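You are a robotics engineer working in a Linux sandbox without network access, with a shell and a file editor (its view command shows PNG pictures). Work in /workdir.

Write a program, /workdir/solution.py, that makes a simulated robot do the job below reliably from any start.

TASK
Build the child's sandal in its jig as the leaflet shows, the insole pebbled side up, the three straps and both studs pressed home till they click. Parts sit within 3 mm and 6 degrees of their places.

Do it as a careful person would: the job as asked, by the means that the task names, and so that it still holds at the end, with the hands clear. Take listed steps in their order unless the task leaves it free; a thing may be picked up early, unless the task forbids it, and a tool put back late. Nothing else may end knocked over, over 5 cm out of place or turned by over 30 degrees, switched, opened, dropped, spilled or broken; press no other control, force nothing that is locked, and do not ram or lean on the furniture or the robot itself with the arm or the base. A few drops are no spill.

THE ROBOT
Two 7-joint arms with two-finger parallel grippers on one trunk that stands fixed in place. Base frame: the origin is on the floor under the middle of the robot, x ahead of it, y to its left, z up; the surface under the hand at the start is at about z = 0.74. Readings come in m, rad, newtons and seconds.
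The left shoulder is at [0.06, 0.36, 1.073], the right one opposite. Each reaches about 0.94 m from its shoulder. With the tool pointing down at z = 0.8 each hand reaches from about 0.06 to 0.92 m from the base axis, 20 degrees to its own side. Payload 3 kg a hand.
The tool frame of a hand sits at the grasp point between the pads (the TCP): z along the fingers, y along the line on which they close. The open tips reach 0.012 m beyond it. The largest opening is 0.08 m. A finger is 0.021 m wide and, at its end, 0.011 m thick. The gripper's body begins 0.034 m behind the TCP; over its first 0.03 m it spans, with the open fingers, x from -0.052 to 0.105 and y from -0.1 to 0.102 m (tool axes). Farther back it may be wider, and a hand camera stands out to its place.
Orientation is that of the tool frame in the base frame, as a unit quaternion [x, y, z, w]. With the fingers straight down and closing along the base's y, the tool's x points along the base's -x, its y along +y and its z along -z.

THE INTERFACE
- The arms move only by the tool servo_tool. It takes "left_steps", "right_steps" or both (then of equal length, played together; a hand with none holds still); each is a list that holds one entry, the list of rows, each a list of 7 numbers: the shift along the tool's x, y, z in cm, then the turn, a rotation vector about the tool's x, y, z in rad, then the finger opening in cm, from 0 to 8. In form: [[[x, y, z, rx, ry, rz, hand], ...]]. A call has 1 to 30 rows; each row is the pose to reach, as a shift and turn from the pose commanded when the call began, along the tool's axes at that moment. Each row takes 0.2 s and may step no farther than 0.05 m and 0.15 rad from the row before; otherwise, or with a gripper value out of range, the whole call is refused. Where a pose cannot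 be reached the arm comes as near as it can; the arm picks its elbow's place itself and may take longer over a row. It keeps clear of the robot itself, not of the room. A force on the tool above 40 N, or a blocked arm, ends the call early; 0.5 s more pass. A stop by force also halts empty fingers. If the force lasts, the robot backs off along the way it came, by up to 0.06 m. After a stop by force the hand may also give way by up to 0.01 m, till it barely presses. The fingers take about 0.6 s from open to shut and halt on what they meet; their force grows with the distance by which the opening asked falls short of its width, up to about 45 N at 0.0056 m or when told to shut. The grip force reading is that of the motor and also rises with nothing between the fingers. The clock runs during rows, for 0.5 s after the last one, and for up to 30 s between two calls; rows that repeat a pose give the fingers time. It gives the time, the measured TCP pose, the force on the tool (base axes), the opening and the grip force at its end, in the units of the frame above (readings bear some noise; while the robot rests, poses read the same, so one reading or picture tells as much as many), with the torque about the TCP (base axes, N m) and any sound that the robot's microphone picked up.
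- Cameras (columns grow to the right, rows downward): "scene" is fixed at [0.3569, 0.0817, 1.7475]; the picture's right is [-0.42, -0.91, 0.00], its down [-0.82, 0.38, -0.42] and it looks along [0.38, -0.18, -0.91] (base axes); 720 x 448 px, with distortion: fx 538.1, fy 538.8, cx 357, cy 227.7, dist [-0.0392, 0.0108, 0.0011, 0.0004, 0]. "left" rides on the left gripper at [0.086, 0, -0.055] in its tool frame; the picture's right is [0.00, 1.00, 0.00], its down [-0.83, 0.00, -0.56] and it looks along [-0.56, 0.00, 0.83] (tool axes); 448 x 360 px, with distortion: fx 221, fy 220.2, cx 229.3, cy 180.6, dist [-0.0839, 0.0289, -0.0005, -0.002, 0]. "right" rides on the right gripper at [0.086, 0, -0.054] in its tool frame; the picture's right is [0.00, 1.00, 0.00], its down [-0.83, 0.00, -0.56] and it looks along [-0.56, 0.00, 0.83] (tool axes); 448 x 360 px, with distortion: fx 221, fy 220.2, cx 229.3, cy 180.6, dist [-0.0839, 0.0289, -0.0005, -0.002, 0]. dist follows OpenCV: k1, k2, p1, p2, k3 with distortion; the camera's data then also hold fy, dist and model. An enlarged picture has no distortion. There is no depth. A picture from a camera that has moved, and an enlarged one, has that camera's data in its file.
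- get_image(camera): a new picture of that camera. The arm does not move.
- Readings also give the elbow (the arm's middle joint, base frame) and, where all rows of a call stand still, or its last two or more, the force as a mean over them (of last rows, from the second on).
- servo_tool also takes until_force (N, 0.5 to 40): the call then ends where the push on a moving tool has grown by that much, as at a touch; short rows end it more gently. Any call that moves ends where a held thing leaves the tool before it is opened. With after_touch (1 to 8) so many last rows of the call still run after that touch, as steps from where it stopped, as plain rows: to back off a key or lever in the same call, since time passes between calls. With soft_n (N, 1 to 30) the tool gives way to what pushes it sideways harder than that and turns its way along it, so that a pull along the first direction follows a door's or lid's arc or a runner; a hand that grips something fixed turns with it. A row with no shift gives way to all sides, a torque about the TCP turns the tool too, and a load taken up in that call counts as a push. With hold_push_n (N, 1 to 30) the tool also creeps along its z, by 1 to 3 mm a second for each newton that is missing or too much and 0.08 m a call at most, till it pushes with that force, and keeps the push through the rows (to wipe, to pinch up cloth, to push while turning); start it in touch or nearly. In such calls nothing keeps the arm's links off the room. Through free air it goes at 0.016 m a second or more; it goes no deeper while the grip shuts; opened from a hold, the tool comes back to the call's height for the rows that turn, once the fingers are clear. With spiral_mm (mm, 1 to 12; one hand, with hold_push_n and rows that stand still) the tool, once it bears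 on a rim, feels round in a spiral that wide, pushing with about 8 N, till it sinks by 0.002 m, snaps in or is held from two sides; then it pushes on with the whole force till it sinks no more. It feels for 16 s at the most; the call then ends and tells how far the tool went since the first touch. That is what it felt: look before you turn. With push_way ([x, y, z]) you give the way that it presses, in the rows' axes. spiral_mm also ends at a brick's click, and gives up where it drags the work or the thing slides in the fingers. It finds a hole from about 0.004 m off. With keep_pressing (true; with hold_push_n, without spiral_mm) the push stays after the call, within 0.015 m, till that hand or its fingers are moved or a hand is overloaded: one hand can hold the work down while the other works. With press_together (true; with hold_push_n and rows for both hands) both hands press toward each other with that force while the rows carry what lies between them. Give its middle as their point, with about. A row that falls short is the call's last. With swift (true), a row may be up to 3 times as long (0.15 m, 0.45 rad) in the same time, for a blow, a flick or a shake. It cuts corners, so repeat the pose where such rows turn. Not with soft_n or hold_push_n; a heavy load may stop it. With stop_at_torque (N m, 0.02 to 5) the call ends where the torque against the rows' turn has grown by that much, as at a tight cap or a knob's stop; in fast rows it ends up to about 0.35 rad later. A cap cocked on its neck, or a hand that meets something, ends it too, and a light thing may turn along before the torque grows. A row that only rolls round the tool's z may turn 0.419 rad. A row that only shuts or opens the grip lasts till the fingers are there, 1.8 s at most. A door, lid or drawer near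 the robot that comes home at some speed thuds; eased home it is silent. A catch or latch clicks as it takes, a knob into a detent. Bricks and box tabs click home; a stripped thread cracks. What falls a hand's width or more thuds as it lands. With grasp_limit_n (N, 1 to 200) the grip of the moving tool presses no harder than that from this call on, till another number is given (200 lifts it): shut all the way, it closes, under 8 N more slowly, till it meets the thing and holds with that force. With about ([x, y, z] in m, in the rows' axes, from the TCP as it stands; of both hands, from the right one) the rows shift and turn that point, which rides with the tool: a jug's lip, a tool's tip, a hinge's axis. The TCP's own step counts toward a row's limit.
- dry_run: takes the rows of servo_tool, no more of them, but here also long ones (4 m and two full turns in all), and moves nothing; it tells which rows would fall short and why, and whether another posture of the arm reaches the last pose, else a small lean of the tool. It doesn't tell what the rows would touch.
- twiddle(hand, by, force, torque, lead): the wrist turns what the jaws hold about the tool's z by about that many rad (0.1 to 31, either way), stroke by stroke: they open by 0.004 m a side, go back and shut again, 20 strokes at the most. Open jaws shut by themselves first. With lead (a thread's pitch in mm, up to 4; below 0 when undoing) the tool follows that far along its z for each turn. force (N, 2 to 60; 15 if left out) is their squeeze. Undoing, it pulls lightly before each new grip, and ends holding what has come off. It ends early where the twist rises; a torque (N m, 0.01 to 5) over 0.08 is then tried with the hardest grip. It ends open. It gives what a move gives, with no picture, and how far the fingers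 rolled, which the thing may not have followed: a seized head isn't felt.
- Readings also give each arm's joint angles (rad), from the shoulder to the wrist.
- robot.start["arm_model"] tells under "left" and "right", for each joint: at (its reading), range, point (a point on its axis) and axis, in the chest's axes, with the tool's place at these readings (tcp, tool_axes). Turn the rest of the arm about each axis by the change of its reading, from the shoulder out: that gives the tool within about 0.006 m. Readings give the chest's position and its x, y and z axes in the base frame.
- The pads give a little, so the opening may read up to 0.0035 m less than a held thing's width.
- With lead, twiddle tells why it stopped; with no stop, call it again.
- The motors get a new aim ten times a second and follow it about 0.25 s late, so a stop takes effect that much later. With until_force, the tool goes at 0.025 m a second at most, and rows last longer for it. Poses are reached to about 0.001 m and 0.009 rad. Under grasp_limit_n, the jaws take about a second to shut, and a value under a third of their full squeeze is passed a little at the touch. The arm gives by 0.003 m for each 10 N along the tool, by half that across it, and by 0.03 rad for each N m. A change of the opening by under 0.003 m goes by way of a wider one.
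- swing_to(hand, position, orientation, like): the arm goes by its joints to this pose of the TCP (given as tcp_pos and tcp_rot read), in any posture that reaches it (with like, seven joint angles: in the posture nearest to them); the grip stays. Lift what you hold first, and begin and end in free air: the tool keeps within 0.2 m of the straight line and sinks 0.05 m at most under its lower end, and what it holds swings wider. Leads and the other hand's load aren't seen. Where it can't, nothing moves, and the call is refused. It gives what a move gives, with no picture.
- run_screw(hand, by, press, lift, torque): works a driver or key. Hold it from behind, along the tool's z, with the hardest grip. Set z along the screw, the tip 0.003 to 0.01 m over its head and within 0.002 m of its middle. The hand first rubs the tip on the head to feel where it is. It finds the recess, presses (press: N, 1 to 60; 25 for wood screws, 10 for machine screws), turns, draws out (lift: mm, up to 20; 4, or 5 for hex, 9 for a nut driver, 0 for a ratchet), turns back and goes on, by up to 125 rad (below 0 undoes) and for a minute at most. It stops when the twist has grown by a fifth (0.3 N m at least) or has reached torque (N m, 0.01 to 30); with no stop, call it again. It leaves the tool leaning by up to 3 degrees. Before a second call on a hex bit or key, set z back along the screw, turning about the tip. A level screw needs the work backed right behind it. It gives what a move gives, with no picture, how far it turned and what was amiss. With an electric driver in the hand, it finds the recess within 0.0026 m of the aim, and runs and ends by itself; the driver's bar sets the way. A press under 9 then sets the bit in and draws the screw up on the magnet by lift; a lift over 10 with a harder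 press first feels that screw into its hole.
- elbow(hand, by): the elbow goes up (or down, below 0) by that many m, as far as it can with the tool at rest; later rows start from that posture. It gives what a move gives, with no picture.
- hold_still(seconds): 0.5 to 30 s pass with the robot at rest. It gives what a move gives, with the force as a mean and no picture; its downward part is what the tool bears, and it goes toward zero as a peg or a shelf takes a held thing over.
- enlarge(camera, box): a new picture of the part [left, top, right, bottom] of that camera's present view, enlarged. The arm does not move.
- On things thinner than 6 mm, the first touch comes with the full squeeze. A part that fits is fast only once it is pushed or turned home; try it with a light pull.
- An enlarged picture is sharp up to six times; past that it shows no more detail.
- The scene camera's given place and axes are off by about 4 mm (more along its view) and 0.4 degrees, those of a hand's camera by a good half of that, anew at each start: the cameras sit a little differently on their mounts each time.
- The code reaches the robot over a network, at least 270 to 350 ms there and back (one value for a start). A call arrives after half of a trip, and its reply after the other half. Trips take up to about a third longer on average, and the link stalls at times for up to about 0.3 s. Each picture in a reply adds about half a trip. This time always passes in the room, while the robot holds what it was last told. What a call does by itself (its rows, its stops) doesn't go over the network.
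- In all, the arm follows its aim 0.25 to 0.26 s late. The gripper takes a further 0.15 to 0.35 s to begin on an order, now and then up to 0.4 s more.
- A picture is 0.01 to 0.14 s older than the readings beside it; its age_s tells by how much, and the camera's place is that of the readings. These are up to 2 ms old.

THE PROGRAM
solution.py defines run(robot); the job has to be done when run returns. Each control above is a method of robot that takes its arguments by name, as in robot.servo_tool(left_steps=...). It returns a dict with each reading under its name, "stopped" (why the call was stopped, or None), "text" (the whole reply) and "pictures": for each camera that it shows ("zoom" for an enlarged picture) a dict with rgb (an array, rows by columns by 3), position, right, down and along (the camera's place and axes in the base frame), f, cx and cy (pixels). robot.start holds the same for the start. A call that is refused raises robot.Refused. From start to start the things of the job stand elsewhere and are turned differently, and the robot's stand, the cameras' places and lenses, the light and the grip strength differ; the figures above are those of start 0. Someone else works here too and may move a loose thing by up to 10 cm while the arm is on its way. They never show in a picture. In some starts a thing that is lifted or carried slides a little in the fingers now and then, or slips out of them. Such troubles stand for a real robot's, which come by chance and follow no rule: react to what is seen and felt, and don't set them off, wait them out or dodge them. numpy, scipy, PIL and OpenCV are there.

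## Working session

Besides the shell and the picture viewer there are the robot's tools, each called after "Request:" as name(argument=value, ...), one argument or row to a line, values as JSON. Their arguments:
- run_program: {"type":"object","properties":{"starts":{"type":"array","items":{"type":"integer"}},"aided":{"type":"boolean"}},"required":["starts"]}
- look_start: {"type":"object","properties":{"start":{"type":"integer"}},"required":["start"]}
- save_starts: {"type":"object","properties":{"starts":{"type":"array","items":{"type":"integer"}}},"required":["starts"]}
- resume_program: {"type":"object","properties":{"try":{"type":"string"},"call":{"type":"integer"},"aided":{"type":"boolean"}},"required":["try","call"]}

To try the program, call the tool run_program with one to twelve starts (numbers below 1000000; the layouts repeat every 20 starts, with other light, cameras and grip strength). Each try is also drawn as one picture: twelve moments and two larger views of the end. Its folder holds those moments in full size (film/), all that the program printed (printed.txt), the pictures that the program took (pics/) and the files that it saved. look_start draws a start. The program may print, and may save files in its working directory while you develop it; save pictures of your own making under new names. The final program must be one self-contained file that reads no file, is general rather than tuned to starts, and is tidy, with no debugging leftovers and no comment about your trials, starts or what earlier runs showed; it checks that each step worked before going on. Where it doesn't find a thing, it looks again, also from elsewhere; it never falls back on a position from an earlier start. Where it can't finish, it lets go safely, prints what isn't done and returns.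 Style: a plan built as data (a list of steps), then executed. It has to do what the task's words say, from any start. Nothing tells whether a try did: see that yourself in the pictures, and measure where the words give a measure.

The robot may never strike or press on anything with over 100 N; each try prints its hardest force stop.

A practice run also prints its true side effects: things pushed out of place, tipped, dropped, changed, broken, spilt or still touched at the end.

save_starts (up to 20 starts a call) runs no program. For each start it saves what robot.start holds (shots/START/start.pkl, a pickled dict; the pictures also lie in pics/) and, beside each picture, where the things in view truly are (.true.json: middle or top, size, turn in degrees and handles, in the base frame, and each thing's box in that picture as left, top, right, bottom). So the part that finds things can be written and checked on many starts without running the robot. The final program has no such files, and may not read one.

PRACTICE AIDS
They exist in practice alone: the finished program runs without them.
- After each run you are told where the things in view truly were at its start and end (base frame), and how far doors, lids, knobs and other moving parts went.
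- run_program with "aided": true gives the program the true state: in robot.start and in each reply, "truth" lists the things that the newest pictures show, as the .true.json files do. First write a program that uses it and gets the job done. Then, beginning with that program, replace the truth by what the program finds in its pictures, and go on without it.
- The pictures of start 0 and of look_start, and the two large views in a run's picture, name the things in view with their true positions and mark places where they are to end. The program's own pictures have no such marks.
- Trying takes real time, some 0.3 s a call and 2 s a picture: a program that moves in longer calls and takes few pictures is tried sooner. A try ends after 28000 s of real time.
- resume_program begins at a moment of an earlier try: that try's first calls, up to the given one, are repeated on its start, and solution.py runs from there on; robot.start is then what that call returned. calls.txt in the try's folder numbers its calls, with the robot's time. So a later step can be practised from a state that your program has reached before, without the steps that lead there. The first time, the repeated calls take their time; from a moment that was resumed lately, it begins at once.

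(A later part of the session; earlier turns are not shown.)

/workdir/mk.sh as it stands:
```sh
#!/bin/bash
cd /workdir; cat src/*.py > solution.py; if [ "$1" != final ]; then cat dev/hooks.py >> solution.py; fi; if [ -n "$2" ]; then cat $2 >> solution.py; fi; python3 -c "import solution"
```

```bash
cd /workdir; cat src/40_arms.py src/60_bench.py
```

```text
# ---------------------------------------------------------------- arms

def between(keys, step, spin=6.5):
    """Poses that lead through the keys in steps of at most so many mm and degrees."""
    path = []
    for a, b in zip(keys, keys[1:]):
        move, roll = b[:3, 3] - a[:3, 3], rotvec(b @ inv(a))
        count = int(max(np.linalg.norm(move) / step, np.degrees(np.linalg.norm(roll)) / spin)) + 1
        path += [nudge(a, np.r_[move, roll] * (k + 1) / count, a[:3, 3]) for k in range(count)]


class Arm:
    """One arm's kinematics, worked out for many postures at a time."""

    def __init__(self, model, chest):
        self.zero = np.array(model["at"])
        self.low, self.high = (np.array(model["range"]) + (0.15, -0.15)).T
        self.low[3], self.low[5] = 0.68, -0.1
        self.points = apply(chest, 1000 * np.array(model["point"]))
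        self.axes = unit(np.array(model["axis"])) @ chest[:3, :3].T
        self.tool = chest @ pose(1000 * np.array(model["tcp"]), np.array(model["tool_axes"]).T)

    def forward(self, postures):
        """The tool's poses, a point on each joint's axis, and the axes."""
        moved = np.tile(np.eye(4), (len(postures), 1, 1))
        points, axes = [], []
        for point, axis, by in zip(self.points, self.axes, (postures - self.zero).T):
            points.append(moved[:, :3, :3] @ point + moved[:, :3, 3])
            axes.append(moved[:, :3, :3] @ axis)
            moved[:, :3, :3] = moved[:, :3, :3] @ Rotation.from_rotvec(by[:, None] * axis).as_matrix()
            moved[:, :3, 3] = points[-1] - moved[:, :3, :3] @ point
        return moved @ self.tool, np.stack(points, 1), np.stack(axes, 1)

    def solve(self, targets):
        """Elbow-up postures for tool poses, and the strain of each (infinite if out of reach)."""
        postures = np.tile(self.zero, (len(targets), 1))
        ahead, now = targets[:, :3, 3] - self.points[0], self.tool[:3, 3] - self.points[0]
        bearing = np.arctan2(ahead[:, 1], ahead[:, 0]) - np.arctan2(now[1], now[0])
        postures[:, 0] += bearing * self.axes[0, 2]
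        weights = np.array([1, 1, 1, 1, 1, 1, 8.0])
        for _ in range(22):
            tools, points, axes = self.forward(postures)
            error = np.c_[(targets - tools)[:, :3, 3] / 300, rotvec(targets @ inv(tools))]
            slopes = np.concatenate([np.cross(axes, tools[:, None, :3, 3] - points) / 300, axes], 2)
            slopes *= weights[:, None]
            normal = slopes @ slopes.transpose(0, 2, 1) + np.diag([1, 1, 4, 1, 1, 1, 1]) * 2e-3
            pull = slopes @ error[..., None]
            pull[:, 2, 0] -= 1e-3 * postures[:, 2]
            step = np.linalg.solve(normal, pull)[..., 0]
            postures += weights * step / np.maximum(1, np.abs(step).max(1, keepdims=True) / 0.4)
            postures[:, :6] = np.clip(postures[:, :6], self.low[:6], self.high[:6])
        middle = (self.low[6] + self.high[6]) / 2
        postures[:, 6] = (postures[:, 6] - middle + np.pi) % (2 * np.pi) - np.pi + middle
        spare = np.minimum(postures - self.low, self.high - postures)
        usable = (np.linalg.norm(error, axis=1) < 0.003) & (spare[:, 6] > 0.05)
        usable &= points[:, 5, 2] > TABLE + 130
        usable &= points[:, 6, 1] * np.sign(self.points[0, 1]) > -290
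        strain = np.clip(1 - spare / 0.4, 0, 1) ** 2 @ (1, 1, 1, 3, 1, 1, 1)
        return postures, np.where(usable, strain, np.inf)


class Hand:
    """Moves one arm and its fingers, and takes pictures with its camera."""

    def __init__(self, robot, readings, side):
        self.robot, self.readings, self.side = robot, readings, side
        chest = pose(1000 * np.array(readings["chest position"]), np.array(readings["chest axes"]).T)
        self.arm = Arm(readings["arm_model"][side], chest)
        self.camera = Camera(readings["pictures"][side], self.tool, self.opening)
        self.aim, self.asked = self.tool, 80.0
        self.clicks, self.load = 0, None
        outward = 1 if side == "left" else -1
        self.park = shift(380, 550 * outward, 1000) @ DOWN
        self.halfway = shift(560, 200 * outward, 950) @ DOWN

    @property
    def tool(self):
        return pose(1000 * np.array(self.readings[self.side + "_tcp_pos"]),
                    Rotation.from_quat(self.readings[self.side + "_tcp_rot"]).as_matrix())

    @property
    def opening(self):
        return 1000 * self.readings[self.side + "_opening"]

    @property
    def force(self):
        return np.array(self.readings[self.side + "_ft_force"])

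    @property
    def torque(self):
        return 1000 * np.array(self.readings[self.side + "_wrist_torque"])

    @property
    def posture(self):
        return np.array(self.readings[self.side + "_joint angles"])

    def call(self, control, **arguments):
        reply = getattr(self.robot, control)(**arguments)
        self.readings.update(reply)
        self.clicks += len(re.findall(r"heard:.*(?:snap|click)", reply["text"]))
        return reply

    def follow(self, path, **options):
        """Plays poses as rows. Gives the reason if it was stopped on the way."""
        while len(path):
            relative = inv(self.aim) @ path[:30]
            rows = np.c_[relative[:, :3, 3] / 10, rotvec(relative), np.full(len(relative), self.asked / 10)]
            count = np.cumprod(np.linalg.norm(rows[:, 3:6], axis=1) < 2.0).sum()
            stopped = self.call("servo_tool", **{self.side + "_steps": [rows[:count].tolist()]},
                                **options)["stopped"]
            if stopped:
                way = between([self.aim, *path[:count]], 0.1)
                self.aim = way[np.linalg.norm((way - self.tool)[:, :3, 3], axis=1).argmin()]
                return stopped
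            self.aim, path = path[count - 1], path[count:]
        return None

    def move(self, *keys, step=20.0):
        """Goes through the poses along straight lines, in free air."""
        stopped = self.follow(between([self.aim, *keys], step))
        if stopped:
            raise Trouble(f"the {self.side} hand was stopped ({stopped})")

    def swing(self, target, posture):
        """Goes by the joints, so that the arm ends in a known posture. Tells whether it could."""
        try:
            stopped = self.call("swing_to", hand=self.side, like=posture.tolist(),
                                position=(target[:3, 3] / 1000).tolist(),
                                orientation=Rotation.from_matrix(target[:3, :3]).as_quat().tolist())["stopped"]
        except self.robot.Refused:
            return False
        self.aim = self.tool if stopped else target
        if stopped:
            raise Trouble(f"the {self.side} hand was stopped ({stopped})")
        if self.load:
            self.call("hold_still", seconds=0.5)
        return True

    def feel(self, target, force, step=0.6):
        """Goes slowly toward a pose till it meets that force. Tells whether it did."""
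        return bool(self.follow(between([self.aim, target], step), until_force=force))

    def set_fingers(self, opening, **options):
        self.asked = float(np.clip(opening, 0, 80))
        self.follow(np.array([self.aim] * 2), **options)

    def look(self, point=None, radius=None):
        """A picture of a ball in the base frame, or of the whole view."""
        camera = self.camera
        corners = np.array([(0, 0), camera.size])
        if point is not None:
            local = apply(inv(self.tool @ camera.stated_mount), point)
            half = max(30, camera.f * radius * np.linalg.norm(local) / local[2] ** 2)
            half = np.minimum(half * camera.size / camera.size[1], camera.size / 2)
            middle = np.clip(camera.f * local[:2] / local[2] + camera.middle, half, camera.size - half)
            corners = np.array([middle - half, middle + half])
        reply = self.call("enlarge", camera=self.side, box=corners.astype(int).ravel().tolist())
        return View(camera, reply["pictures"]["zoom"], self.tool, self.opening)


# ---------------------------------------------------------------- keeping track of the bench

SURE, LIKELY = 0.5, 0.25
TRAVEL_HEIGHT, CARRY_HEIGHT, CLEARANCE = 85.0, 45.0, 15.0
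BENCH_FRONT, BENCH_SIDE = 190.0, 447.0
BOARDS = {"strap board": (0, -220, 0), "sole board": (0, 225, 0)}
CALIBRATION = ((-90, 0, 220, 0), (0, 90, 370, 0), (90, 0, 220, 38), (0, -70, 190, -8),
               (-120, 0, 330, 38))
JIG_ENDS = ((-88, 0, 0), (88, 0, 0))
BARE_PLATE = [(x, y, 0) for x in (-100, -80, -60, 60, 80, 100) for y in (-56, 56)]
PARTS, CLUTTER = tuple(GRASPS), clutter_mesh()


class Bench:
    """Where things are, and the moves and pictures that keep that up to date."""

    def __init__(self, robot):
        readings = dict(robot.start)
        self.hands = [Hand(robot, readings, side) for side in HANDS]
        self.active = list(self.hands)
        self.places, self.first_seen, self.views, self.snags = {}, {}, {}, []

    def shapes(self, *left_out):
        return [(KINDS[name].mesh, at) for name, at in self.places.items() if name not in left_out]

    def relief(self, *left_out):
        clutter = [(CLUTTER, self.places["jig"])] if "jig" in self.places else []
        return Relief(self.shapes(*left_out) + clutter, self.snags)

    def centre(self, name):
        return apply(self.places[name], KINDS[name].mesh.centre)

    # ------------------------------------------------------------ getting about

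    def raised(self, hand, tools, relief):
        """The poses, lifted as far as it takes for the hand and its load to pass over everything."""
        points = np.vstack([BODY_SKIN[::3], finger_points(min(hand.opening, hand.asked), 8)[::5]])
        if hand.load:
            points = np.vstack([points, apply(hand.load.held, hand.load.kind.mesh.cloud[:300])])
        floor = TABLE + (CARRY_HEIGHT if hand.load else TRAVEL_HEIGHT)
        lift = np.maximum(CLEARANCE - relief.headroom(tools, points, 18),
                          floor - apply(tools, points)[..., 2].min(1))
        tools = tools.copy()
        tools[:, 2, 3] += np.maximum(lift, 0)
        return tools

    def glide(self, hand, target, detour=True):
        """Goes up, and over to the lowest safe point above the target."""
        relief = self.relief()
        start, end = self.raised(hand, np.array([hand.aim, target]), relief)
        postures = hand.arm.solve(np.array([start, end]))[0]
        if np.abs(postures[0] - hand.posture).max() > 0.6:
            postures[0] = hand.posture
        path = hand.arm.forward(np.linspace(*postures, 40))[0]
        extra = max(0, (self.raised(hand, path, relief) - path)[:, 2, 3].max() - 4)
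        if extra > 70 and detour:
            self.glide(hand, hand.halfway, False)
            return self.glide(hand, target, False)
        start, high = shift(z=extra) @ start, shift(z=extra) @ end
        if start[2, 3] > hand.aim[2, 3] + 3:
            hand.move(start, step=25)
        if not hand.swing(high, postures[1]):
            if detour:
                self.glide(hand, hand.halfway, False)
                return self.glide(hand, target, False)
            hand.move(*(shift(z=extra + 10) @ path[::3]), high, step=30)
        if extra > 3 and hand.feel(end, 10, 5):
            raise Trouble(f"the {hand.side} hand met something")

    def travel(self, hand, target):
        """Like glide, once the other hand is out of the way."""
        for other in self.active:
            if other is not hand:
                self.glide(other, other.park)
        self.active = [hand]
        return self.glide(hand, target)

    # ------------------------------------------------------------ looking

    def vantage(self, point, distance, earlier=(), hands=None, name=None, pitches=(0, -20, 35)):
        """Brings a camera to a free, easy place to see a point from, unlike those of the earlier
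        views and with the named thing in plain sight. Gives the hand, if one can."""
        relief, choices = self.relief(), []
        marks = apply(self.places[name], KINDS[name].mesh.cloud[:25]) if name else point[None]
        slants = np.array([33, 22, 44, 54])
        for pitch, hand in itertools.product(pitches, hands or self.hands):
            if pitch != pitches[0] and min(choice[0] for choice in choices) < 7:
                break
            mount = hand.camera.stated_mount[:3, 3]
            tools = np.array([pose(point) @ turn(Z, azimuth) @ DOWN @ turn(Y, pitch)
                              @ pose(apply(turn(Y, -slant), -distance * Z) - mount)
                              for azimuth in range(0, 360, 30) for slant in slants])
            tools = self.raised(hand, tools, relief)
            postures, strain = hand.arm.solve(tools)
            eyes = apply(tools, mount[None])[:, 0]
            cost = strain + 3 * np.linalg.norm(eyes - point, axis=1) / distance
            cost += np.tile(np.abs(slants - pitch - 33) / 12, 12) + 1.5 * (hand not in self.active)
            cost += 0.25 * np.abs(postures - hand.posture).max(1)
            for view in earlier:
                cost += np.clip(90 - angle(tools[:, :3, 1], view.tool[:3, 1]), 0, 90) / 22
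            for k in np.argsort(cost)[:12]:
                hidden = np.zeros(len(marks), bool)
                for mesh, at in self.shapes(name) if name else ():
                    hidden |= mesh.hides(apply(inv(at), eyes[k]), apply(inv(at), marks), 1.5)
                choices.append((cost[k] + 5 * hidden.mean(), hand, tools[k]))
        cost, hand, tool = min(choices, key=lambda choice: choice[0])
        if not np.isfinite(cost):
            return None
        self.travel(hand, tool)
        if hand.asked < 70:
            hand.set_fingers(80)
        return hand

    def look_twice(self, point, radius, earlier=(), name=None, distance=None):
        views = list(earlier)
        for _ in range(2):
            hand = self.vantage(point, distance or 160 + radius, views, name=name)
            views += [hand.look(point, radius)] if hand else []
        return views[len(earlier):]

    def supported(self, name, at, relief):
        """Whether a thing at this pose rests on something, and not inside the table."""
        points = KINDS[name].mesh.points
        return (apply(at, points)[:, 2].min() > TABLE - 3
                and relief.headroom(at[None], np.vstack([points, KINDS[name].mesh.cloud]), 3)[0] < 4)

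    def inset(self, points):
        """How far points lie within the front and side edges of the bench."""
        if "jig" not in self.places:
            return np.full(points.shape[:-1], np.inf)
        local = apply(inv(self.places["jig"]), points)
        return np.minimum(local[..., 0] + BENCH_FRONT, BENCH_SIDE - np.abs(local[..., 1]))

    def guesses(self, kind, views, covered, tumbled, rejected):
        """Places where a thing may lie, each with the views that show it, the most likely first."""
        scored = []
        for spot in likely_spots(kind, views, covered, self.inset):
            showing = [v for v in views if v.inside(v.project(spot), 10) and v.unhidden(spot[None], ())[0]]
            showing = sorted(showing, key=lambda view: pixel_size(view, spot))[:3]
            if showing and all(np.linalg.norm((spot - place)[:2]) > 20 for place in rejected):
                score = silhouette_search(kind, showing, spot, tumbled, 1)[0][0]
                score *= min(1, 0.7 * len(showing)) * (1 if self.inset(spot) > -30 else 0.5)
                scored.append((score, spot, showing))
        return [guess[1:] for guess in sorted(scored, key=lambda guess: -guess[0])]

    def sightings(self, name, views, rejected=()):
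        """Fits of a thing at the likely places in the views, the best first."""
        kind, others, relief, fits = KINDS[name], self.shapes(name), self.relief(name), []
        covered = self.shapes(name, *BOARDS) if kind.colour in ("grey", "steel", "black") else []
        searches = [(kind, covered, False), (kind, covered, True)]
        if kind.rim:
            searches.append((kind.rim, self.shapes(name, "jig", "sole", *BOARDS), True))
        for look, hidden, tumbled in searches:
            for spot, showing in self.guesses(look, views, hidden, tumbled, rejected)[:3]:
                fit = recognise(kind, showing, spot, others, tumbled)
                if self.supported(name, fit.pose, relief):
                    if fit.grade >= SURE and len(showing) > 1:
                        return [fit]
                    fits.append(fit)
        return sorted(fits, key=lambda fit: -fit.grade)

    def find_jig(self):
        """Finds the jig and the leaflet behind it, and measures both cameras' mounts on the jig."""
        jig, views, fits = KINDS["jig"], [], []
        for x, y in ((480, 170), (580, 230), (400, 300)):
            for hand, side in zip(self.hands, (1, -1)):
                self.glide(hand, shift(x, side * y, 1040) @ turn(Z, -15 * side) @ DOWN)
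                views.append(hand.look())
            fits = [fit for fit in self.sightings("jig", views) if fit.grade > LIKELY]
            if fits:
                break
        if not fits:
            raise Trouble("the jig is not in sight")
        self.places["jig"] = fits[0].pose
        starts = [shift(*self.centre("jig")[:2] + (x, y), TABLE) @ turn(Z, yaw)
                  for x in (170, 205, 240) for y in (-54, -18, 18, 54) for yaw in (-11, 0, 11)]
        self.places["leaflet"] = best_of(*(fit_at_rest(KINDS["leaflet"], at, views) for at in starts)).pose
        for hand in self.hands:
            views = []
            for x, y, distance, pitch in CALIBRATION:
                if self.vantage(self.centre("jig") + (x, y, 0), distance, views[-4:], [hand], pitches=[pitch]):
                    views += [hand.look(end, 50) for end in apply(self.places["jig"], JIG_ENDS)]
            starts = [self.places["jig"] @ turn(Z, a) for a in (0, 180)]
            start = max((fit_at_rest(jig, at, views[2::3]) for at in starts), key=lambda f: f.grade)
            fit = refine(jig, start.pose, views, (), SLIDING, COARSE + FINE[2:], hand.camera)
            if np.median([grade or 0 for grade in fit.grades]) < SURE:
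                raise Trouble(f"the {hand.side} camera shows no clear jig")
            self.places["jig"] = fit.pose
            hand.camera.balance(views, apply(fit.pose, BARE_PLATE))

    def survey(self):
        """Finds the boards and, roughly, every part."""
        jig, views, doubtful = self.places["jig"], [], []
        for x, y in ((-80, -260), (130, -260), (20, 0), (0, 225))[::-1 if self.active[0].side == "left" else 1]:
            views += self.look_twice(apply(jig, (x, y, 0)), 230, distance=320)
        for name, place in BOARDS.items():
            spot = apply(jig, place)
            near = sorted(views, key=lambda view: np.linalg.norm(view.project(spot) - view.size / 2))
            self.places[name] = recognise(KINDS[name], near[:4], spot).pose
        for name in PARTS:
            fits = self.sightings(name, views)
            if fits and fits[0].grade > LIKELY:
                self.places[name] = fits[0].pose
            if not fits or fits[0].grade < SURE:
                doubtful.append(name)
        for name in doubtful:
            self.examine(name)

    def measure(self, name, earlier=()):
        """Fits a thing to two close pictures of its last known place. Tells whether it is there."""
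        kind, others = KINDS[name], self.shapes(name)
        views = self.look_twice(self.centre(name), kind.mesh.radius + 14, earlier, name=name)
        self.views[name] = views
        if not views:
            return False
        fit = fit_at_rest(kind, self.places[name], views, others)
        for tumbled in (False, True):
            if fit.grade < SURE + 0.15 or not (fit.level or tumbled):
                fit = best_of(fit, recognise(kind, views, self.centre(name), others, tumbled))
        there = fit.grade >= SURE and self.supported(name, fit.pose, self.relief(name))
        if there:
            self.places[name] = fit.pose
            self.first_seen.setdefault(name, self.centre(name))
        return there

    def examine(self, name):
        """Measures a thing; if it isn't where it was, searches ever more of the bench for it."""
        if name in self.places and (self.measure(name) or self.measure(name, self.views[name])):
            return
        jig = self.places["jig"]
        areas = [self.centre(name)] if name in self.places else []
        areas += [apply(jig, (x, y, 0)) for x, y in (
            (0, 0), (-80, -260), (130, -260), (0, 225), (0, -450), (-130, 0), (150, 330), (-100, 380))]
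        rejected = []
        self.places.pop(name, None)
        for area in areas:
            for fit in self.sightings(name, self.look_twice(area, 220, distance=300), rejected)[:2]:
                if fit.grade > LIKELY:
                    self.places[name] = fit.pose
                    if self.measure(name):
                        return
                    rejected.append(self.centre(name))
                    del self.places[name]
        raise Trouble(f"the {name} is nowhere in sight")
```

```bash
cd /workdir; cat src/50_planning.py; cat dev/hooks.py; cat dev/t3.py
```

```text
# ---------------------------------------------------------------- room for the hand

# Boxes (low corner, high corner, spacing of test points) in the tool frame. For a finger, y
# counts outward from the face of its pad.
TIP = 12.0
FINGER = (((-9, 0, -6), (9, 13, TIP), 3.5), ((-11, 7, -15), (11, 20, -6), 5),
          ((-11, 11, -34), (11, 25.5, -15), 6))
BODY = (((-22, -102, -60), (22, 102, -34), 9), ((-32, -102, -145), (32, 102, -60), 13),
        ((-52, -17, -82), (-29, 17, -45), 9), ((60, -15, -90), (109, 15, -50), 9),
        ((-18, 44, -34), (18, 80, -25), 9), ((-18, -80, -34), (18, -44, -25), 9),
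        ((-55, -55, -260), (55, 55, -100), 30))


def skin(boxes):
    """Points on the faces of boxes, but for those that face the wrist."""
    points = []
    for low, high, spacing in boxes:
        ticks = [np.linspace(a, b, int((b - a) / spacing) + 2) for a, b in zip(low, high)]
        grid = np.stack(np.meshgrid(*ticks), -1).reshape(-1, 3)
        points.append(grid[(grid[:, :2] == low[:2]).any(1) | (grid == high).any(1)])
    return np.vstack(points)


FINGER_SKIN, BODY_SKIN = skin(FINGER), skin(BODY)


def finger_points(width, gap):
    """Points of the room that the fingers sweep as they close by gap each on that width."""
    one = FINGER_SKIN + np.outer(width / 2 + gap * (FINGER_SKIN[:, 1] > 5), Y)
    return np.vstack([one, one * (1, -1, 1)])


def fits_in_hand(points, width, spare=0):
    """Whether points in the tool frame stay out of the hand when the pads are that far apart."""
    folded = np.c_[points[:, 0], np.abs(points[:, 1]) - width / 2 - 2, points[:, 2]]
    return not any(((p > np.subtract(low, room)) & (p < np.add(high, room))).all(1).any()
                   for p, boxes, room in ((folded, FINGER, spare), (points, BODY, 3 + 3 * spare))
                   for low, high, _ in boxes)


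def way_out(kind, at, tool, width, upward=Z):
    """The move that takes open fingers clear of a part: upward, or backward if they would catch."""
    cloud = apply(inv(tool) @ at, kind.mesh.cloud)
    if all(fits_in_hand(cloud - rise * upward @ tool[:3, :3], width) for rise in range(3, 40, 3)):
        return pose(12 * upward)
    return pose(-25 * tool[:3, 2])


class Relief:
    """A height map of the bench with some (mesh, pose) things on it, in 1 mm cells. `snags` are
    tool poses at which a grasp failed although the map showed room for it."""
    CORNER, SIZE = np.array([150, -750]), (1100, 1500)

    def __init__(self, things, snags):
        heights = np.full(self.SIZE, TABLE, np.float32)
        tris = np.vstack([np.zeros((0, 3, 3))] + [apply(at, m.points)[m.faces] for m, at in things])
        tris = tris[np.argsort(tris[..., 2].max(1))]
        cells = np.rint(tris[..., :2] - self.CORNER).astype(np.int32)[..., ::-1].copy()
        for corners, top in zip(cells, tris[..., 2].max(1).tolist()):
            cv2.fillConvexPoly(heights, corners, top)
        self.maps, self.snags = {0: heights}, snags

    def grown(self, margin):
        if margin not in self.maps:
            disc = cv2.getStructuringElement(cv2.MORPH_ELLIPSE if margin < 8 else cv2.MORPH_RECT,
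                                             (2 * margin + 1,) * 2)
            self.maps[margin] = cv2.dilate(self.maps[0], disc)
        return self.maps[margin]

    def headroom(self, poses, points, margin):
        """For each pose, how far the points stay above all that lies within margin of them."""
        room = [np.zeros(0)]
        for first in range(0, len(poses), 500):
            world = apply(poses[first:first + 500], points)
            cells = np.clip(world[..., :2] - self.CORNER + 0.5, 0, np.subtract(self.SIZE, 1)).astype(int)
            room.append((world[..., 2] - self.grown(margin)[cells[..., 0], cells[..., 1]]).min(1))
        return np.concatenate(room)


# ---------------------------------------------------------------- grasps

@dataclass
class Grasp:
    """A tool pose in a thing's own frame, the width between the pads, their skew against the
    thing's faces, how poor a hold it is, how awkward it is for setting the thing in, and how
    much the width may change as the thing turns between the pads."""
    tool: np.ndarray
    width: float
    skew: float = 0.0
    cost: float = 0.0
    awkward: float = 0.0
    slack: float = 0.0

    def holds(self, opening):
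        return max(self.width - 4.5 - self.slack, 0.8) < opening < self.width + 2.5 + self.slack


LEANS, HALF_ROUND = range(-50, 51, 10), range(-90, 91, 10)
ALL_ROUND, FINELY_ROUND = range(-180, 180, 10), range(-180, 180, 5)
ACROSS_X, ACROSS_Y, ACROSS_Z = [turn(Z, 90)], [np.eye(4)], [turn(X, 90)]
EITHER_WAY = [np.eye(4), turn(Z, 180)]


def pinches(point, frames, width, bites, leans=LEANS, skews=(0,), cost=0.0, awkward=0.0):
    """Grasps round a point. The pads close along the y of a frame, and the hand leans about that
    line or is skewed out of square. `bites` maps how far the tips go past the point to a cost."""
    grasps = []
    for frame, bite, lean, skew in itertools.product(frames, bites, leans, skews):
        anchor = (-4.5 * np.clip(np.sin(np.radians(2 * lean)) * 1.5, -1, 1), 0,
                  TIP - bite - width / 2 * abs(np.sin(np.radians(skew))))
        tool = pose(point) @ frame @ DOWN @ turn(Y, lean) @ turn(X, skew) @ pose(np.negative(anchor))
        grasps.append(Grasp(tool, width, skew, cost + bites[bite] + abs(skew) / 2.5, awkward))
    return grasps


def insert_grasps(frames, width, **options):
    return pinches((0, 0, INSERT / 2), frames, width, {5.5: 0, 3.3: 1, 0.6: 3}, HALF_ROUND, **options)


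def face_grasps(rim, leans=(0,)):
    """For an insert that stands on its edge: by its two faces, near the top."""
    return pinches((0, rim - 4, INSERT / 2), [turn(X, -90)], INSERT, {4: 0, 1: 2}, leans, cost=2, awkward=30)


def arch_grasps(name):
    """By the edges of the band at or beside its crown, or by one leg."""
    height, width = POST_FOOT[name] - 4.5, BAND_WIDTH[name]
    crown = pinches((0, 0, height), ACROSS_X, width, {11: 0, 7: 2}, skews=(0, 6, -6, 12, -12))
    beside = [pinches((0, y, height - y * y / 110), ACROSS_X, width, {10: 0, 6: 2}, cost=abs(y) / 4,
                      awkward=10 * (abs(y) > 10)) for y in (-18, -8, 8, 18)]
    legs = [pinches((0, HALF_SPAN[name], z), EITHER_WAY, 3.6, {5: 0, 0: 1}, range(70, 300, 10), cost=3)
            for z in (0, -5)]
    return sum(beside + legs, crown)


def stud_grasps(width):
    return [*pinches((0, 0, 4.5), ACROSS_Y, width, {6: 0, 3.7: 0.3, 2: 1.3, 1: 2}, FINELY_ROUND),
            *pinches((0, 0, 6), ACROSS_Z, 13, {4: 0}, (0,), cost=4, awkward=30)]


GRASPS = {
    "sole": pinches((-18, 3.95, 9), EITHER_WAY, 58.3, {6: 0, 1: 2}),
    "insole": [*pinches((-18, 3.95, 3.6), EITHER_WAY, 50.3, {5.2: 0, 2.9: 1, 0.3: 3}),
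               *pinches((-52, 1, 3.6), EITHER_WAY, 48.7, {2.9: 1, 0.3: 3}, range(140, 221, 20))],
    "cushion": [*insert_grasps(ACROSS_X, 30, skews=(0, 5, -5, 8, -8)),
                *insert_grasps(ACROSS_Y, 46, cost=0.5)],
    "shank": [*insert_grasps(ACROSS_Y, 16), *insert_grasps(ACROSS_X, 56, cost=1.5),
              *face_grasps(8, LEANS)],
    "ring": [*insert_grasps(ACROSS_Y, 31.1), *face_grasps(15.5)],
    "core": [*insert_grasps(ACROSS_Y, 17), *face_grasps(8.5)],
    "toe strap": arch_grasps("toe strap"),
    "instep strap": arch_grasps("instep strap"),
    "heel strap": [*pinches((0, 0, 24), EITHER_WAY, 65.8, {9: 0}, ALL_ROUND),
                   *pinches((3, 0, 30), EITHER_WAY, 65.8, {4: 1.5}, ALL_ROUND),
                   *pinches((0, 0, 0), EITHER_WAY, 65.8, {6: 2}, ALL_ROUND, awkward=30),
                   *pinches((-46.7, 0, 38.6), ACROSS_X, 3.8, {5: 2}, ALL_ROUND, awkward=30),
                   *pinches((-46.7, 0, 38.6), [turn(X, 90)], 16.1, {5: 2}, ALL_ROUND, awkward=30),
                   *(grasp for y in (31, -31) for z, awkward in ((24, 3), (0, 30)) for grasp in
                     pinches((0, y, z), EITHER_WAY, 3.8, {9: 2}, ALL_ROUND, awkward=awkward))],
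    "pink stud": stud_grasps(19),
    "yellow stud": stud_grasps(22),
}
GRASPS = {name: [g for g in grasps
                 if fits_in_hand(apply(inv(g.tool), KINDS[name].mesh.cloud), g.width)]
          for name, grasps in GRASPS.items()}
PICK_GAP, TIGHT_GAPS = 4.0, (4.0, 2.0, 1.2)
LONG_PARTS = ("sole", "insole")


def rough_grasps(name, at):
    """Grasps good enough to lift a thing out of a tight spot: wherever pads that come from above
    would meet it on two opposite sides."""
    mesh, grasps = KINDS[name].mesh, []
    for yaw, lean, skew in itertools.product(range(0, 180, 10), range(-45, 46, 15), (0, 15, -15)):
        frame = pose(apply(at, mesh.centre)) @ turn(Z, yaw) @ DOWN @ turn(Y, lean) @ turn(X, skew)
        frame = inv(at) @ frame
        cloud = apply(inv(frame), mesh.cloud)
        for x in np.linspace(-1, 1, 9) * min(0.45 * np.ptp(cloud[:, 0]), 50):
            strip = cloud[np.abs(cloud[:, 0] - x) < 9]
            low, high = strip[:, 1].min(initial=99), strip[:, 1].max(initial=-99)
            inner = strip[np.abs(strip[:, 0] - x) < 7]
            sides = [inner[np.abs(inner[:, 1] - y) < 0.6] for y in (low, high)]
            if high - low > 76 or not all(map(len, sides)):
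                continue
            first, second = (np.array([side[:, 0].mean(), side[:, 2].min()]) for side in sides)
            askew = np.linalg.norm(first - second) / (high - low)
            for bite, cost in ((6.5, 0), (4, 1), (2, 3)) if askew < 0.6 else ():
                tool = shift(x, (low + high) / 2, max(first[1], second[1]) + bite - TIP)
                if fits_in_hand(cloud[:600] - tool[:3, 3], high - low):
                    cost += 6 * askew + (abs(first[0] - x) + abs(second[0] - x)) / 5 + abs(x) / 12
                    grasps += [Grasp(frame @ tool @ spin, np.ceil(high - low), cost=cost, slack=5)
                               for spin in EITHER_WAY]
    return grasps


class Access:
    """How well each hand can hold a thing at one pose: `cost` by hand, twin and grasp, and `lift`,
    how far above that pose the fingers must let go. More lift than `proud` rules a grasp out.
    `best` is the cost with the best twin; `flush` is the same with no lift at all."""

    def __init__(self, hands, relief, grasps, poses, gap, proud=0.0):
        self.poses = poses
        self.tools = poses[:, None] @ np.array([g.tool for g in grasps])
        tilt = angle(self.tools[..., :3, 2], -Z)
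        cost = np.where(tilt < (62 if gap >= 0 else 72), (tilt / 25) ** 2 + [g.cost / 2 for g in grasps], np.inf)
        for snag in relief.snags:
            turned = np.linalg.norm(rotvec((inv(snag) @ self.tools).reshape(-1, 4, 4)), axis=1)
            near = np.linalg.norm((self.tools - snag)[..., :3, 3], axis=-1) < 25
            cost += 6 * near * np.exp(-(turned.reshape(cost.shape) / 0.45) ** 2)
        self.lift = np.zeros(cost.shape)
        widths = np.array([g.width for g in grasps])
        margin = max(0, int(gap / 2))
        for width in np.unique(widths):
            live, fingers = np.isfinite(cost) & (widths == width), finger_points(width, gap)
            self.lift[live] = np.maximum(0.4 - relief.headroom(self.tools[live], fingers, margin), 0)
            live &= self.lift <= proud + 0.01
            tight = -relief.headroom(self.tools[live], fingers, 5) - self.lift[live]
            cost[live] += np.clip(tight, 0, 3) / 3
        live = np.isfinite(cost) & (self.lift <= proud + 0.01)
        body = relief.headroom(self.tools[live], BODY_SKIN, 3 if 0 < gap < PICK_GAP else 7)
        self.lift[live] = np.maximum(self.lift[live], (1.5 if 0 < gap < PICK_GAP else 3) - body)
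        cost += np.where(self.lift <= proud + 0.01, self.lift / 8 + np.maximum(self.lift - 11, 0), np.inf)
        live = self.clear = np.isfinite(cost)
        self.cost = np.array([cost] * len(hands))
        for number, hand in enumerate(hands):
            if live.any():
                self.cost[number][live] += hand.arm.solve(self.tools[live])[1]

    @property
    def best(self):
        return self.cost.min(1)

    @property
    def flush(self):
        return np.where(self.lift > 0.01, np.inf, self.cost).min(1)


@dataclass
class Carry:
    """One pick and one put. The grasp is in the frame of the thing as it was found, and `goal` is
    the look-alike of the asked pose that suits the arm. The fingers open by `gap` on each side.
    With an `onward` carry, the goal is in the air and the other hand takes the thing from there."""
    hand: Hand
    grasp: Grasp
    goal: np.ndarray
    final: bool
    gap: float = PICK_GAP
    onward: "Carry" = None


def join(hands, grasps, at, pick, put, final):
    """The best carry from one Access to another."""
    hand, grasp = np.unravel_index(np.argmin(pick.best + put.best), pick.best.shape)
    first, second = pick.cost[hand, :, grasp].argmin(), put.cost[hand, :, grasp].argmin()
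    twin = inv(at) @ pick.poses[first]
    return Carry(hands[hand], replace(grasps[grasp], tool=twin @ grasps[grasp].tool),
                 put.poses[second] @ inv(twin), final)


def shortlist(costs, cheapest, others):
    """Flat indices of the cheapest few of the finite costs, and of a spread of the others."""
    order = np.argsort(costs, axis=None)[:np.isfinite(costs).sum()]
    return sorted({*order[:cheapest], *order[::len(order) // others + 1]})


REGRASP_COST, HANDOVER_COST, DROP = 5.0, 6.0, 9.0
STANDOFF = shift(z=-100)


def hands_apart(first, second):
    """Whether two hands can come up to these grasps of one thing, and back off, without touching."""
    for one, other in ((first, second), (second, first)):
        points = np.vstack([BODY_SKIN, finger_points(one.width, PICK_GAP)])
        for own, theirs in ((0, 0), (20, 0), (0, 20), (50, 0), (0, 50)):
            relative = shift(z=theirs) @ inv(other.tool) @ one.tool @ shift(z=-own)
            if not fits_in_hand(apply(relative, points), other.width + 4, 4):
                return False
    return True


def meeting(relief, kind, holders, spot):
    """The cost and pose of the best way for two (hand, grasp) to hold a thing above a spot."""
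    left, right = (grasp.tool[:3, 2] for _, grasp in sorted(holders, key=lambda h: h[0].side))
    across = aligned(right - left, Y) @ pose(-kind.mesh.centre)
    poses = np.array([pose(spot + height * Z) @ turn(Z, yaw) @ turn(Y, roll) @ across
                      for height in (110, 170) for yaw in (-25, 0, 25) for roll in range(0, 360, 20)])
    cost = (poses[:, 2, 3] - spot[2]) / 100
    for hand, grasp in holders:
        tools = poses @ grasp.tool
        tilt = angle(tools[:, :3, 2], -Z)
        live = np.isfinite(cost) & (tilt < 105) & (relief.headroom(tools, BODY_SKIN[::3], 18) > 25)
        cost[~live] = np.inf
        if live.any():
            (near, strain), (back, more) = (hand.arm.solve(tools[live] @ by) for by in (np.eye(4), STANDOFF))
            cost[live] += np.where(np.abs(near - back).max(1) < 0.7, (strain + more + tilt[live] / 45) / 2, np.inf)
    return cost.min(), poses[cost.argmin()]


def plan_handover(hands, relief, name, at, pick, put, spot):
    """The cost and first carry of the best way to the goal by way of both hands."""
    kind, grasps, pairs = KINDS[name], GRASPS[name], []
    for giver, taker in ((0, 1), (1, 0)):
        for a, b, twin in itertools.product(shortlist(pick.cost[giver], 10, 24),
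                                            shortlist(put.cost[taker], 10, 14), kind.twins()):
            (_, first), (facing, second) = divmod(a, len(grasps)), divmod(b, len(grasps))
            onward = Carry(hands[taker], replace(grasps[second], tool=twin @ grasps[second].tool),
                           put.poses[facing] @ inv(twin), True)
            grasp = replace(grasps[first], tool=inv(at) @ pick.tools.reshape(-1, 4, 4)[a])
            pairs.append((pick.cost[giver].flat[a] + put.cost[taker].flat[b], hands[giver], grasp, onward))
    clear = (pair for pair in sorted(pairs, key=lambda pair: pair[0]) if hands_apart(pair[2], pair[3].grasp))
    best = np.inf, None
    for tried, (cost, hand, grasp, onward) in enumerate(itertools.islice(clear, 60)):
        if cost > best[0] or best[1] and tried > 20:
            break
        more, goal = meeting(relief, kind, [(hand, grasp), (onward.hand, onward.grasp)], spot)
        if cost + more < best[0]:
            best = cost + more, Carry(hand, grasp, goal, False, onward=onward)
    return best


def plan_carry(hands, relief, name, at, goal, proud, resting_poses, middle):
    """The first carry on the best way to the goal: straight there, by way of resting poses, or
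    from hand to hand above the middle of the bench."""
    kind, grasps, twins = KINDS[name], GRASPS[name], KINDS[name].twins()
    rolled = turn(Z, 0 if kind.turns else np.degrees(np.arctan2(at[2, 1], at[2, 0])))
    pick = Access(hands, relief, grasps, at @ rolled @ twins, PICK_GAP)
    put = Access(hands, relief, grasps, goal @ twins, 0, proud)
    put.cost += [grasp.awkward for grasp in grasps]
    ways = [((pick.best + put.best).min(), join(hands, grasps, at, pick, put, True))]
    if ways[0][0] > REGRASP_COST + 2 and np.isfinite(pick.best.min() + put.best.min()):
        stops = [Access(hands, relief, grasps, rest @ twins, PICK_GAP, DROP) for rest in resting_poses()]
        for stop in stops:
            stop.cost += stop.lift / 2
        arrive, leave = (np.array([getattr(stop, cost) for stop in stops]).reshape(-1, put.best.size)
                         for cost in ("best", "flush"))
        onward = (leave + put.best.ravel()).min(1)
        for _ in range(2):
            onward = np.minimum(onward, [((arrive + row).min(1) + onward).min() + REGRASP_COST
                                         for row in leave])
        total = (arrive + pick.best.ravel()).min(1) + REGRASP_COST + onward
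        if stops:
            ways.append((total.min(), join(hands, grasps, at, pick, stops[total.argmin()], False)))
        if kind.mesh.radius > 35:
            cost, carry = plan_handover(hands, relief, name, at, pick, put, middle)
            ways.append((cost + HANDOVER_COST, carry))
    cost, carry = min(ways, key=lambda way: way[0])
    return carry if np.isfinite(cost) else None


def plan_removal(hands, relief, name, at, spots):
    """The best carry that takes a thing to one of the spots, and levels it on the way if it can."""
    kind = KINDS[name]
    grasps = [replace(grasp, tool=twin @ grasp.tool, cost=grasp.cost - 2)
              for twin in kind.twins(step=30) for grasp in GRASPS[name]] + rough_grasps(name, at)
    righting = rotvec(aligned(at[:3, 2] * (np.sign(at[2, 2]) if kind.flips else 1), Z))
    tilt, rests, slants = np.degrees(np.linalg.norm(righting)), [], []
    for by in np.unique(np.minimum((0, 35, 55, 70) if kind.mesh.radius < 35 else (0, 45 * (tilt < 55)), tilt)):
        attitude = turn(unit(righting), by) @ pose(rotation=at[:3, :3])
        rests += rest_at(kind, relief, spots, attitude, 45 if name in LONG_PARTS else 360)
        slants += [tilt - by] * (len(rests) - len(slants))
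    for gap in TIGHT_GAPS if rests else ():
        costs = Access(hands, relief, grasps, at[None], gap).best.min(0)
        some = [grasps[k] for k in shortlist(costs, 30, 120)]
        if some:
            pick = Access(hands, relief, some, at[None], gap)
            put = Access(hands, relief, some, np.array(rests), PICK_GAP, DROP)
            put.cost += put.lift / 2 + np.clip(np.array(slants)[:, None] - 20, 0, 90) / 4
            if np.isfinite((pick.best + put.best).min()):
                return replace(join(hands, some, at, pick, put, False), gap=gap)
    return None


def rest_at(kind, relief, spots, attitude, swing=360):
    """Poses in which a thing stands on one of the spots in that attitude, facing various ways."""
    poses = np.array([pose(spot) @ turn(Z, yaw) @ attitude @ pose(-kind.mesh.centre)
                      for spot in spots for yaw in range(0, swing, 45)]).reshape(-1, 4, 4)
    poses[:, 2, 3] -= relief.headroom(poses, np.vstack([kind.mesh.points, kind.mesh.cloud]), 0)
    return list(poses)


# ================= development hooks (not part of the final program)
import pickle as _pk, time as _tm, traceback as _tb
_LOG=[None];_ST={'n':0,'clock':0,'truth':{}}
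def _log(*a):
    if _LOG[0] is None: _LOG[0]=open('dev.txt','w')
    def f(x):
        if isinstance(x,np.ndarray): return np.array2string(x,precision=1,suppress_small=True,separator=',').replace(' ','')
        return f'{x:.2f}' if isinstance(x,float) else str(x)
    print(f"[{_ST['n']} {_ST['clock']:.0f}s]",*map(f,a),file=_LOG[0],flush=True)
def _d(name,at):
    c=apply(at,KINDS[name].mesh.centre);return f'({c[0]:.1f},{c[1]:.1f},{c[2]:.1f}) y{np.degrees(np.arctan2(at[1,0],at[0,0])):.1f} t{angle(at[:3,2],Z):.1f}'
def _e(T): return np.r_[T[:3,3],np.degrees(rotvec(T))]
_KN={id(k):n for n,k in KINDS.items()}
def _pack(r):
    r=dict(r);r['pictures']={k:{**p,'rgb':cv2.imencode('.png',p['rgb'])[1]} for k,p in (r.get('pictures') or {}).items()};return r
class _Rec:
    def __init__(s,robot,save=True):
        _ST.setdefault('start',robot.start);s._r=robot;s.start=robot.start;s.Refused=robot.Refused;s._f=open('rec.pkl','wb') if save else None
        if save: _pk.dump(('start',{},_pack(robot.start)),s._f)
    def __getattr__(s,name):
        def call(**kw):
            _ST['n']+=1
            try: r=getattr(s._r,name)(**kw)
            except s.Refused as x:
                _log('REFUSED',name,str(x)[:300])
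                if s._f: _pk.dump((name,kw,str(x)),s._f);s._f.flush()
                raise
            if s._f: _pk.dump((name,kw,_pack(r)),s._f);s._f.flush()
            _ST['clock']=r.get('clock',_ST['clock'])
            if r['stopped'] and 'as much as was asked' not in r['stopped']: _log('STOP',r['stopped'][:200])
            for l in r['text'].split('\n'):
                if 'sound' in l.lower() or 'heard' in l.lower() or 'microphone' in l.lower(): _log('SOUND',l[:200])
            return r
        return call
def _wrap(owner,name,after=None,before=None):
    g=globals() if owner is None else None
    old=g[name] if g else getattr(owner,name)
    def new(*a,**k):
        if before: before(*a,**k)
        t=_tm.process_time();r=old(*a,**k)
        if after: after(r,_tm.process_time()-t,*a,**k)
        return r
    if g: g[name]=new
    else: setattr(owner,name,new)
_G=lambda f:[None if g is None else round(g,2) for g in f.grades]
_wrap(Bench,'sightings',lambda r,t,s,n,*a,**k:_log('sight',n,[(_d(n,f.pose),round(float(f.grade),2)) for f in r[:3]],t))
_wrap(Bench,'find_jig',lambda r,t,s:_log('jig',_d('jig',s.places['jig']),'leaflet',_d('leaflet',s.places['leaflet']),*[np.r_[h.camera.error[:3,3],1000*rotvec(h.camera.error)] for h in s.hands],t))
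_wrap(Bench,'survey',lambda r,t,s:_log('boards',*[_d(n,s.places[n]) for n in BOARDS],t))
_wrap(Bench,'measure',lambda r,t,s,n,*a:_log('measure',n,r,_d(n,s.places[n]),[round(agreement(v,KINDS[n],s.places[n],s.shapes(n)) or -1,2) for v in s.views[n]],t))
_MF=[]
def _meas(s,n,*a):
    if not _MF: _MF.append(open('meas.pkl','wb'))
    _pk.dump((_ST['n'],n,dict(s.places)),_MF[0]);_MF[0].flush()
_wrap(Bench,'measure',None,_meas)
_wrap(Builder,'plan',lambda r,t,s,st:_log('plan',r[0],r[1].hand.side,'final' if r[1].final else ('PASS ' if r[1].onward else 'stage ')+_d(r[0],r[1].goal)+f' gap{r[1].gap} slack{r[1].grasp.slack}',f'w{r[1].grasp.width} tilt {angle((s.bench.places[r[0]]@r[1].grasp.tool)[:3,2],-Z):.0f}/{angle((r[1].goal@r[1].grasp.tool)[:3,2],-Z):.0f}',t))
_wrap(Builder,'pick',lambda r,t,s,n,c:_log('picked',n,c.hand.opening))
def _pre(s,h,*a,**k): _ST['held']=h.load.held.copy()
_wrap(Builder,'check_load',lambda r,t,s,h:_log('load','shift',apply(h.load.held,h.load.kind.mesh.centre)-apply(_ST['held'],h.load.kind.mesh.centre),'rot',np.degrees(rotvec(h.load.held@inv(_ST['held']))),'open',h.opening),_pre)
_wrap(Builder,'offset',lambda r,t,s,st:_log('offset',st.part,np.array(r),apply(s.bench.places[st.part],KINDS[st.part].mesh.centre)-apply(s.goal(st),KINDS[st.part].mesh.centre),'base',_d(st.base,s.bench.places[st.base])) if r[0]<25 else None)
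_wrap(Builder,'press',None,lambda s,st:_log('PRESS',st.part))
def _save(r,t,s,st,**k):
    b=s.bench;_pk.dump(dict(places=b.places,done=list(s.done),errors=[h.camera.error for h in b.hands],aims=[(h.aim,h.asked) for h in b.hands],active=[h.side for h in b.active]),open(f"state{_ST['n']}.pkl",'wb'));_log('DONE',st.part)
_wrap(Builder,'fit',_save)
_wrap(Hand,'feel',lambda r,t,s,w,f,*a,**k:_log('felt',f,'at',(s.tool-w)[:3,3],s.force) if r else None)
Builder.note=lambda s,*a:_log(*a)
_print=print
def print(*a,**k):
    if 'file' not in k:
        _log('PRINT',*a);_ST.setdefault('p',[]).append(a)
        if _ST['p'][-3:]==[a]*3 and ('nowhere' in a[0] or 'no hand' in a[0]): raise RuntimeError('dev abort')
    _print(*a,**k)
_run=run
def run(robot,save=True):
    t=_tm.time()
    try: _run(_Rec(robot,save))
    except Exception:
        _log(_tb.format_exc()[-900:])
    _log('END real',_tm.time()-t,'cpu',_tm.process_time())
from load import *
def world(s):
    T=truth(s);W={}
    for n,k in KINDS.items():
        t=T.get(NAMES.get(n,'sandal leaflet' if n=='leaflet' else n))
        if not t: continue
        m=k.mesh;c=(m.points.min(0)+m.points.max(0))/2
        R=turn(Z,t['yaw']+90)@(turn(Y,-t['tilt']) if n=='heel strap' else np.eye(4))
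        W[n]=pose(1000*np.array(t['centre']))@R@pose(-c)
        if not t['tilt'] and n not in('heel strap',):
            z=apply(W[n],m.points)[:,2].min();sup=min((740,748,756,758),key=lambda v:abs(v-z));W[n]=shift(z=sup-z)@W[n]
    return W
def builder(s):
    d=pickle.load(open(f'/workdir/shots/{s}/start.pkl','rb'));B=Builder(types.SimpleNamespace(start=d));B.bench.places=world(s);B.bench.examine=lambda n:None;B.bench.first_seen={n:B.bench.centre(n) for n in LONG_PARTS}
    return B
SETTLE=[]
def do(B,st):
    out=[];b=B.bench
    for _ in range(5):
        t=time.time()
        try: n,c=B.plan(st)
        except Trouble: out.append('!!FAIL');break
        g=c.grasp;low=apply(g.tool,finger_points(g.width,0))[:,2].min()
        out.append(f"{'' if n==st.part else n+':'}{c.hand.side[0]}w{g.width:.0f} {angle((b.places[n]@g.tool)[:3,2],-Z):.0f}/{angle((c.goal@g.tool)[:3,2],-Z):.0f} z{low:.0f}"+('' if c.final else f' STAGE t{angle(c.goal[:3,2],Z):.0f} g{c.gap} s{g.slack}')+(f' {time.time()-t:.0f}s' if time.time()-t>4 else ''))
        if c.onward:
            o=c.onward;out[-1]=out[-1].replace('STAGE','PASS')+f" at{apply(c.goal,KINDS[n].mesh.centre).round()} -> w{o.grasp.width:.0f} {angle((c.goal@o.grasp.tool)[:3,2],-Z):.0f}/{angle((o.goal@o.grasp.tool)[:3,2],-Z):.0f}";c=o
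        b.places[n]=c.goal
        if not c.final and SETTLE: b.places[n]=SETTLE[0](n,c.goal,b.relief(n),np.random.default_rng(0))
        if c.final: break
    else: out.append('!!FAIL loop')
    b.places[st.part]=B.goal(st);B.done[st.part]=st
    return st.part[:5]+' '+','.join(out)
if __name__=='__main__':
  print({n:len(g) for n,g in GRASPS.items()})
  for s in map(int,sys.argv[1:]):
    B=builder(s);r=[do(B,st) for st in PLAN if isinstance(st,Fitting)]
    print(s,' | '.join(x for x in r if s==2 or ' 0/0' not in x or ',' in x),flush=True)
```

```bash
cd /workdir; ./mk.sh; cd dev; export OMP_NUM_THREADS=1 OPENBLAS_NUM_THREADS=1; (timeout 550 python3 t3.py 0 1 2 3 4 5 6 7 8 9 > /tmp/a.txt 2>&1 &) ; timeout 550 python3 t3.py 10 11 12 13 14 15 16 17 18 19 > /tmp/b.txt 2>&1; sleep 20; cat /tmp/a.txt /tmp/b.txt | cut -c1-420
```

```text
{'sole': 26, 'insole': 65, 'cushion': 342, 'shank': 136, 'ring': 59, 'core': 59, 'toe strap': 369, 'instep strap': 365, 'heel strap': 304, 'pink stud': 289, 'yellow stud': 289}
0 cushi rw46 20/20 z2 | toe s lw21 21/21 z14 | inste rw24 12/12 z26 | heel  rw66 35/10 z14 | pink  rw19 35/35 z1 9s | yello rw22 10/10 z1
1 sole lw58 10/10 z2 | heel  rw66 35/10 z14 | yello rw22 15/15 z1
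2 sole lw58 0/0 z3 | cushi rw30 0/0 z-2 | shank rw56 0/0 z-2 | ring rw31 0/0 z-2 | core rw17 0/0 z1 | insol lw50 0/0 z-2 | toe s lw21 0/0 z18 | inste rw24 0/0 z34 | heel  lw66 0/0 z15 | pink  rw19 0/0 z1 | yello rw22 0/0 z1
3 shank rw16 10/10 z-0 | inste rw24 30/30 z33 | heel  rw66 25/20 z14
4 toe s rw21 30/30 z17 | heel  lw66 1/0 z15
5 toe s rw21 50/50 z21 | inste rw24 10/10 z33 | heel  lw66 18/20 z14 | yello lw22 10/10 z1
6 heel  rw66 35/10 z14 | yello lw22 15/15 z1
7 cushi rw30 11/11 z-1 | shank rw16 10/10 z-0 | heel  rw66 25/20 z14 | yello rw22 15/15 z1
8 heel  rw4 5/5 z15 STAGE t45 g4.0 s0.0,rw66 25/20 z14
9 shank rw16 10/10 z-0 | toe s rw21 6/6 z15 | heel  rw4 12/20 z14
{'sole': 26, 'insole': 65, 'cushion': 342, 'shank': 136, 'ring': 59, 'core': 59, 'toe strap': 369, 'instep strap': 365, 'heel strap': 304, 'pink stud': 289, 'yellow stud': 289}
10 cushi rw30 10/10 z-0 | toe s rw21 16/16 z10 | inste rw24 10/10 z33 | heel  lw66 12/20 z14 | pink  rw19 10/10 z1 | yello lw22 15/15 z1
11 cushi rw30 20/20 z-1 | toe s rw21 20/20 z17 | inste rw24 10/10 z33 | heel  lw66 42/10 z14 | pink  rw19 15/15 z1
12 heel  rw66 35/10 z14 | yello rw22 10/10 z1
13 toe s rw21 20/20 z17 | heel  rw66 25/20 z14
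14 heel  lw66 23/20 z14
15 toe s rw21 10/10 z17 | heel  rw66 25/20 z14 | yello rw22 5/5 z2
16 cushi rw30 20/20 z-1 | inste rw24 10/10 z33 | heel  lw66 25/20 z14 | pink  rw19 25/25 z1 | yello rw22 15/15 z1
17 sole lw58 10/10 z7 | cushi rw30 10/10 z-0 | toe s rw21 50/50 z18 | pink  rw19 10/10 z1 | yello rw22 15/15 z1
18 sole lw58 10/10 z2 | cushi rw30 20/20 z-1 | insol lw50 10/10 z-0 | toe s rw21 21/21 z14 | inste rw24 10/10 z33 | heel  rw4 20/10 z14 | pink  rw19 15/15 z1 | yello rw22 15/15 z1
19 heel  rw66 1/10 z14 | pink  lw19 15/15 z1 | yello rw22 5/5 z3
```

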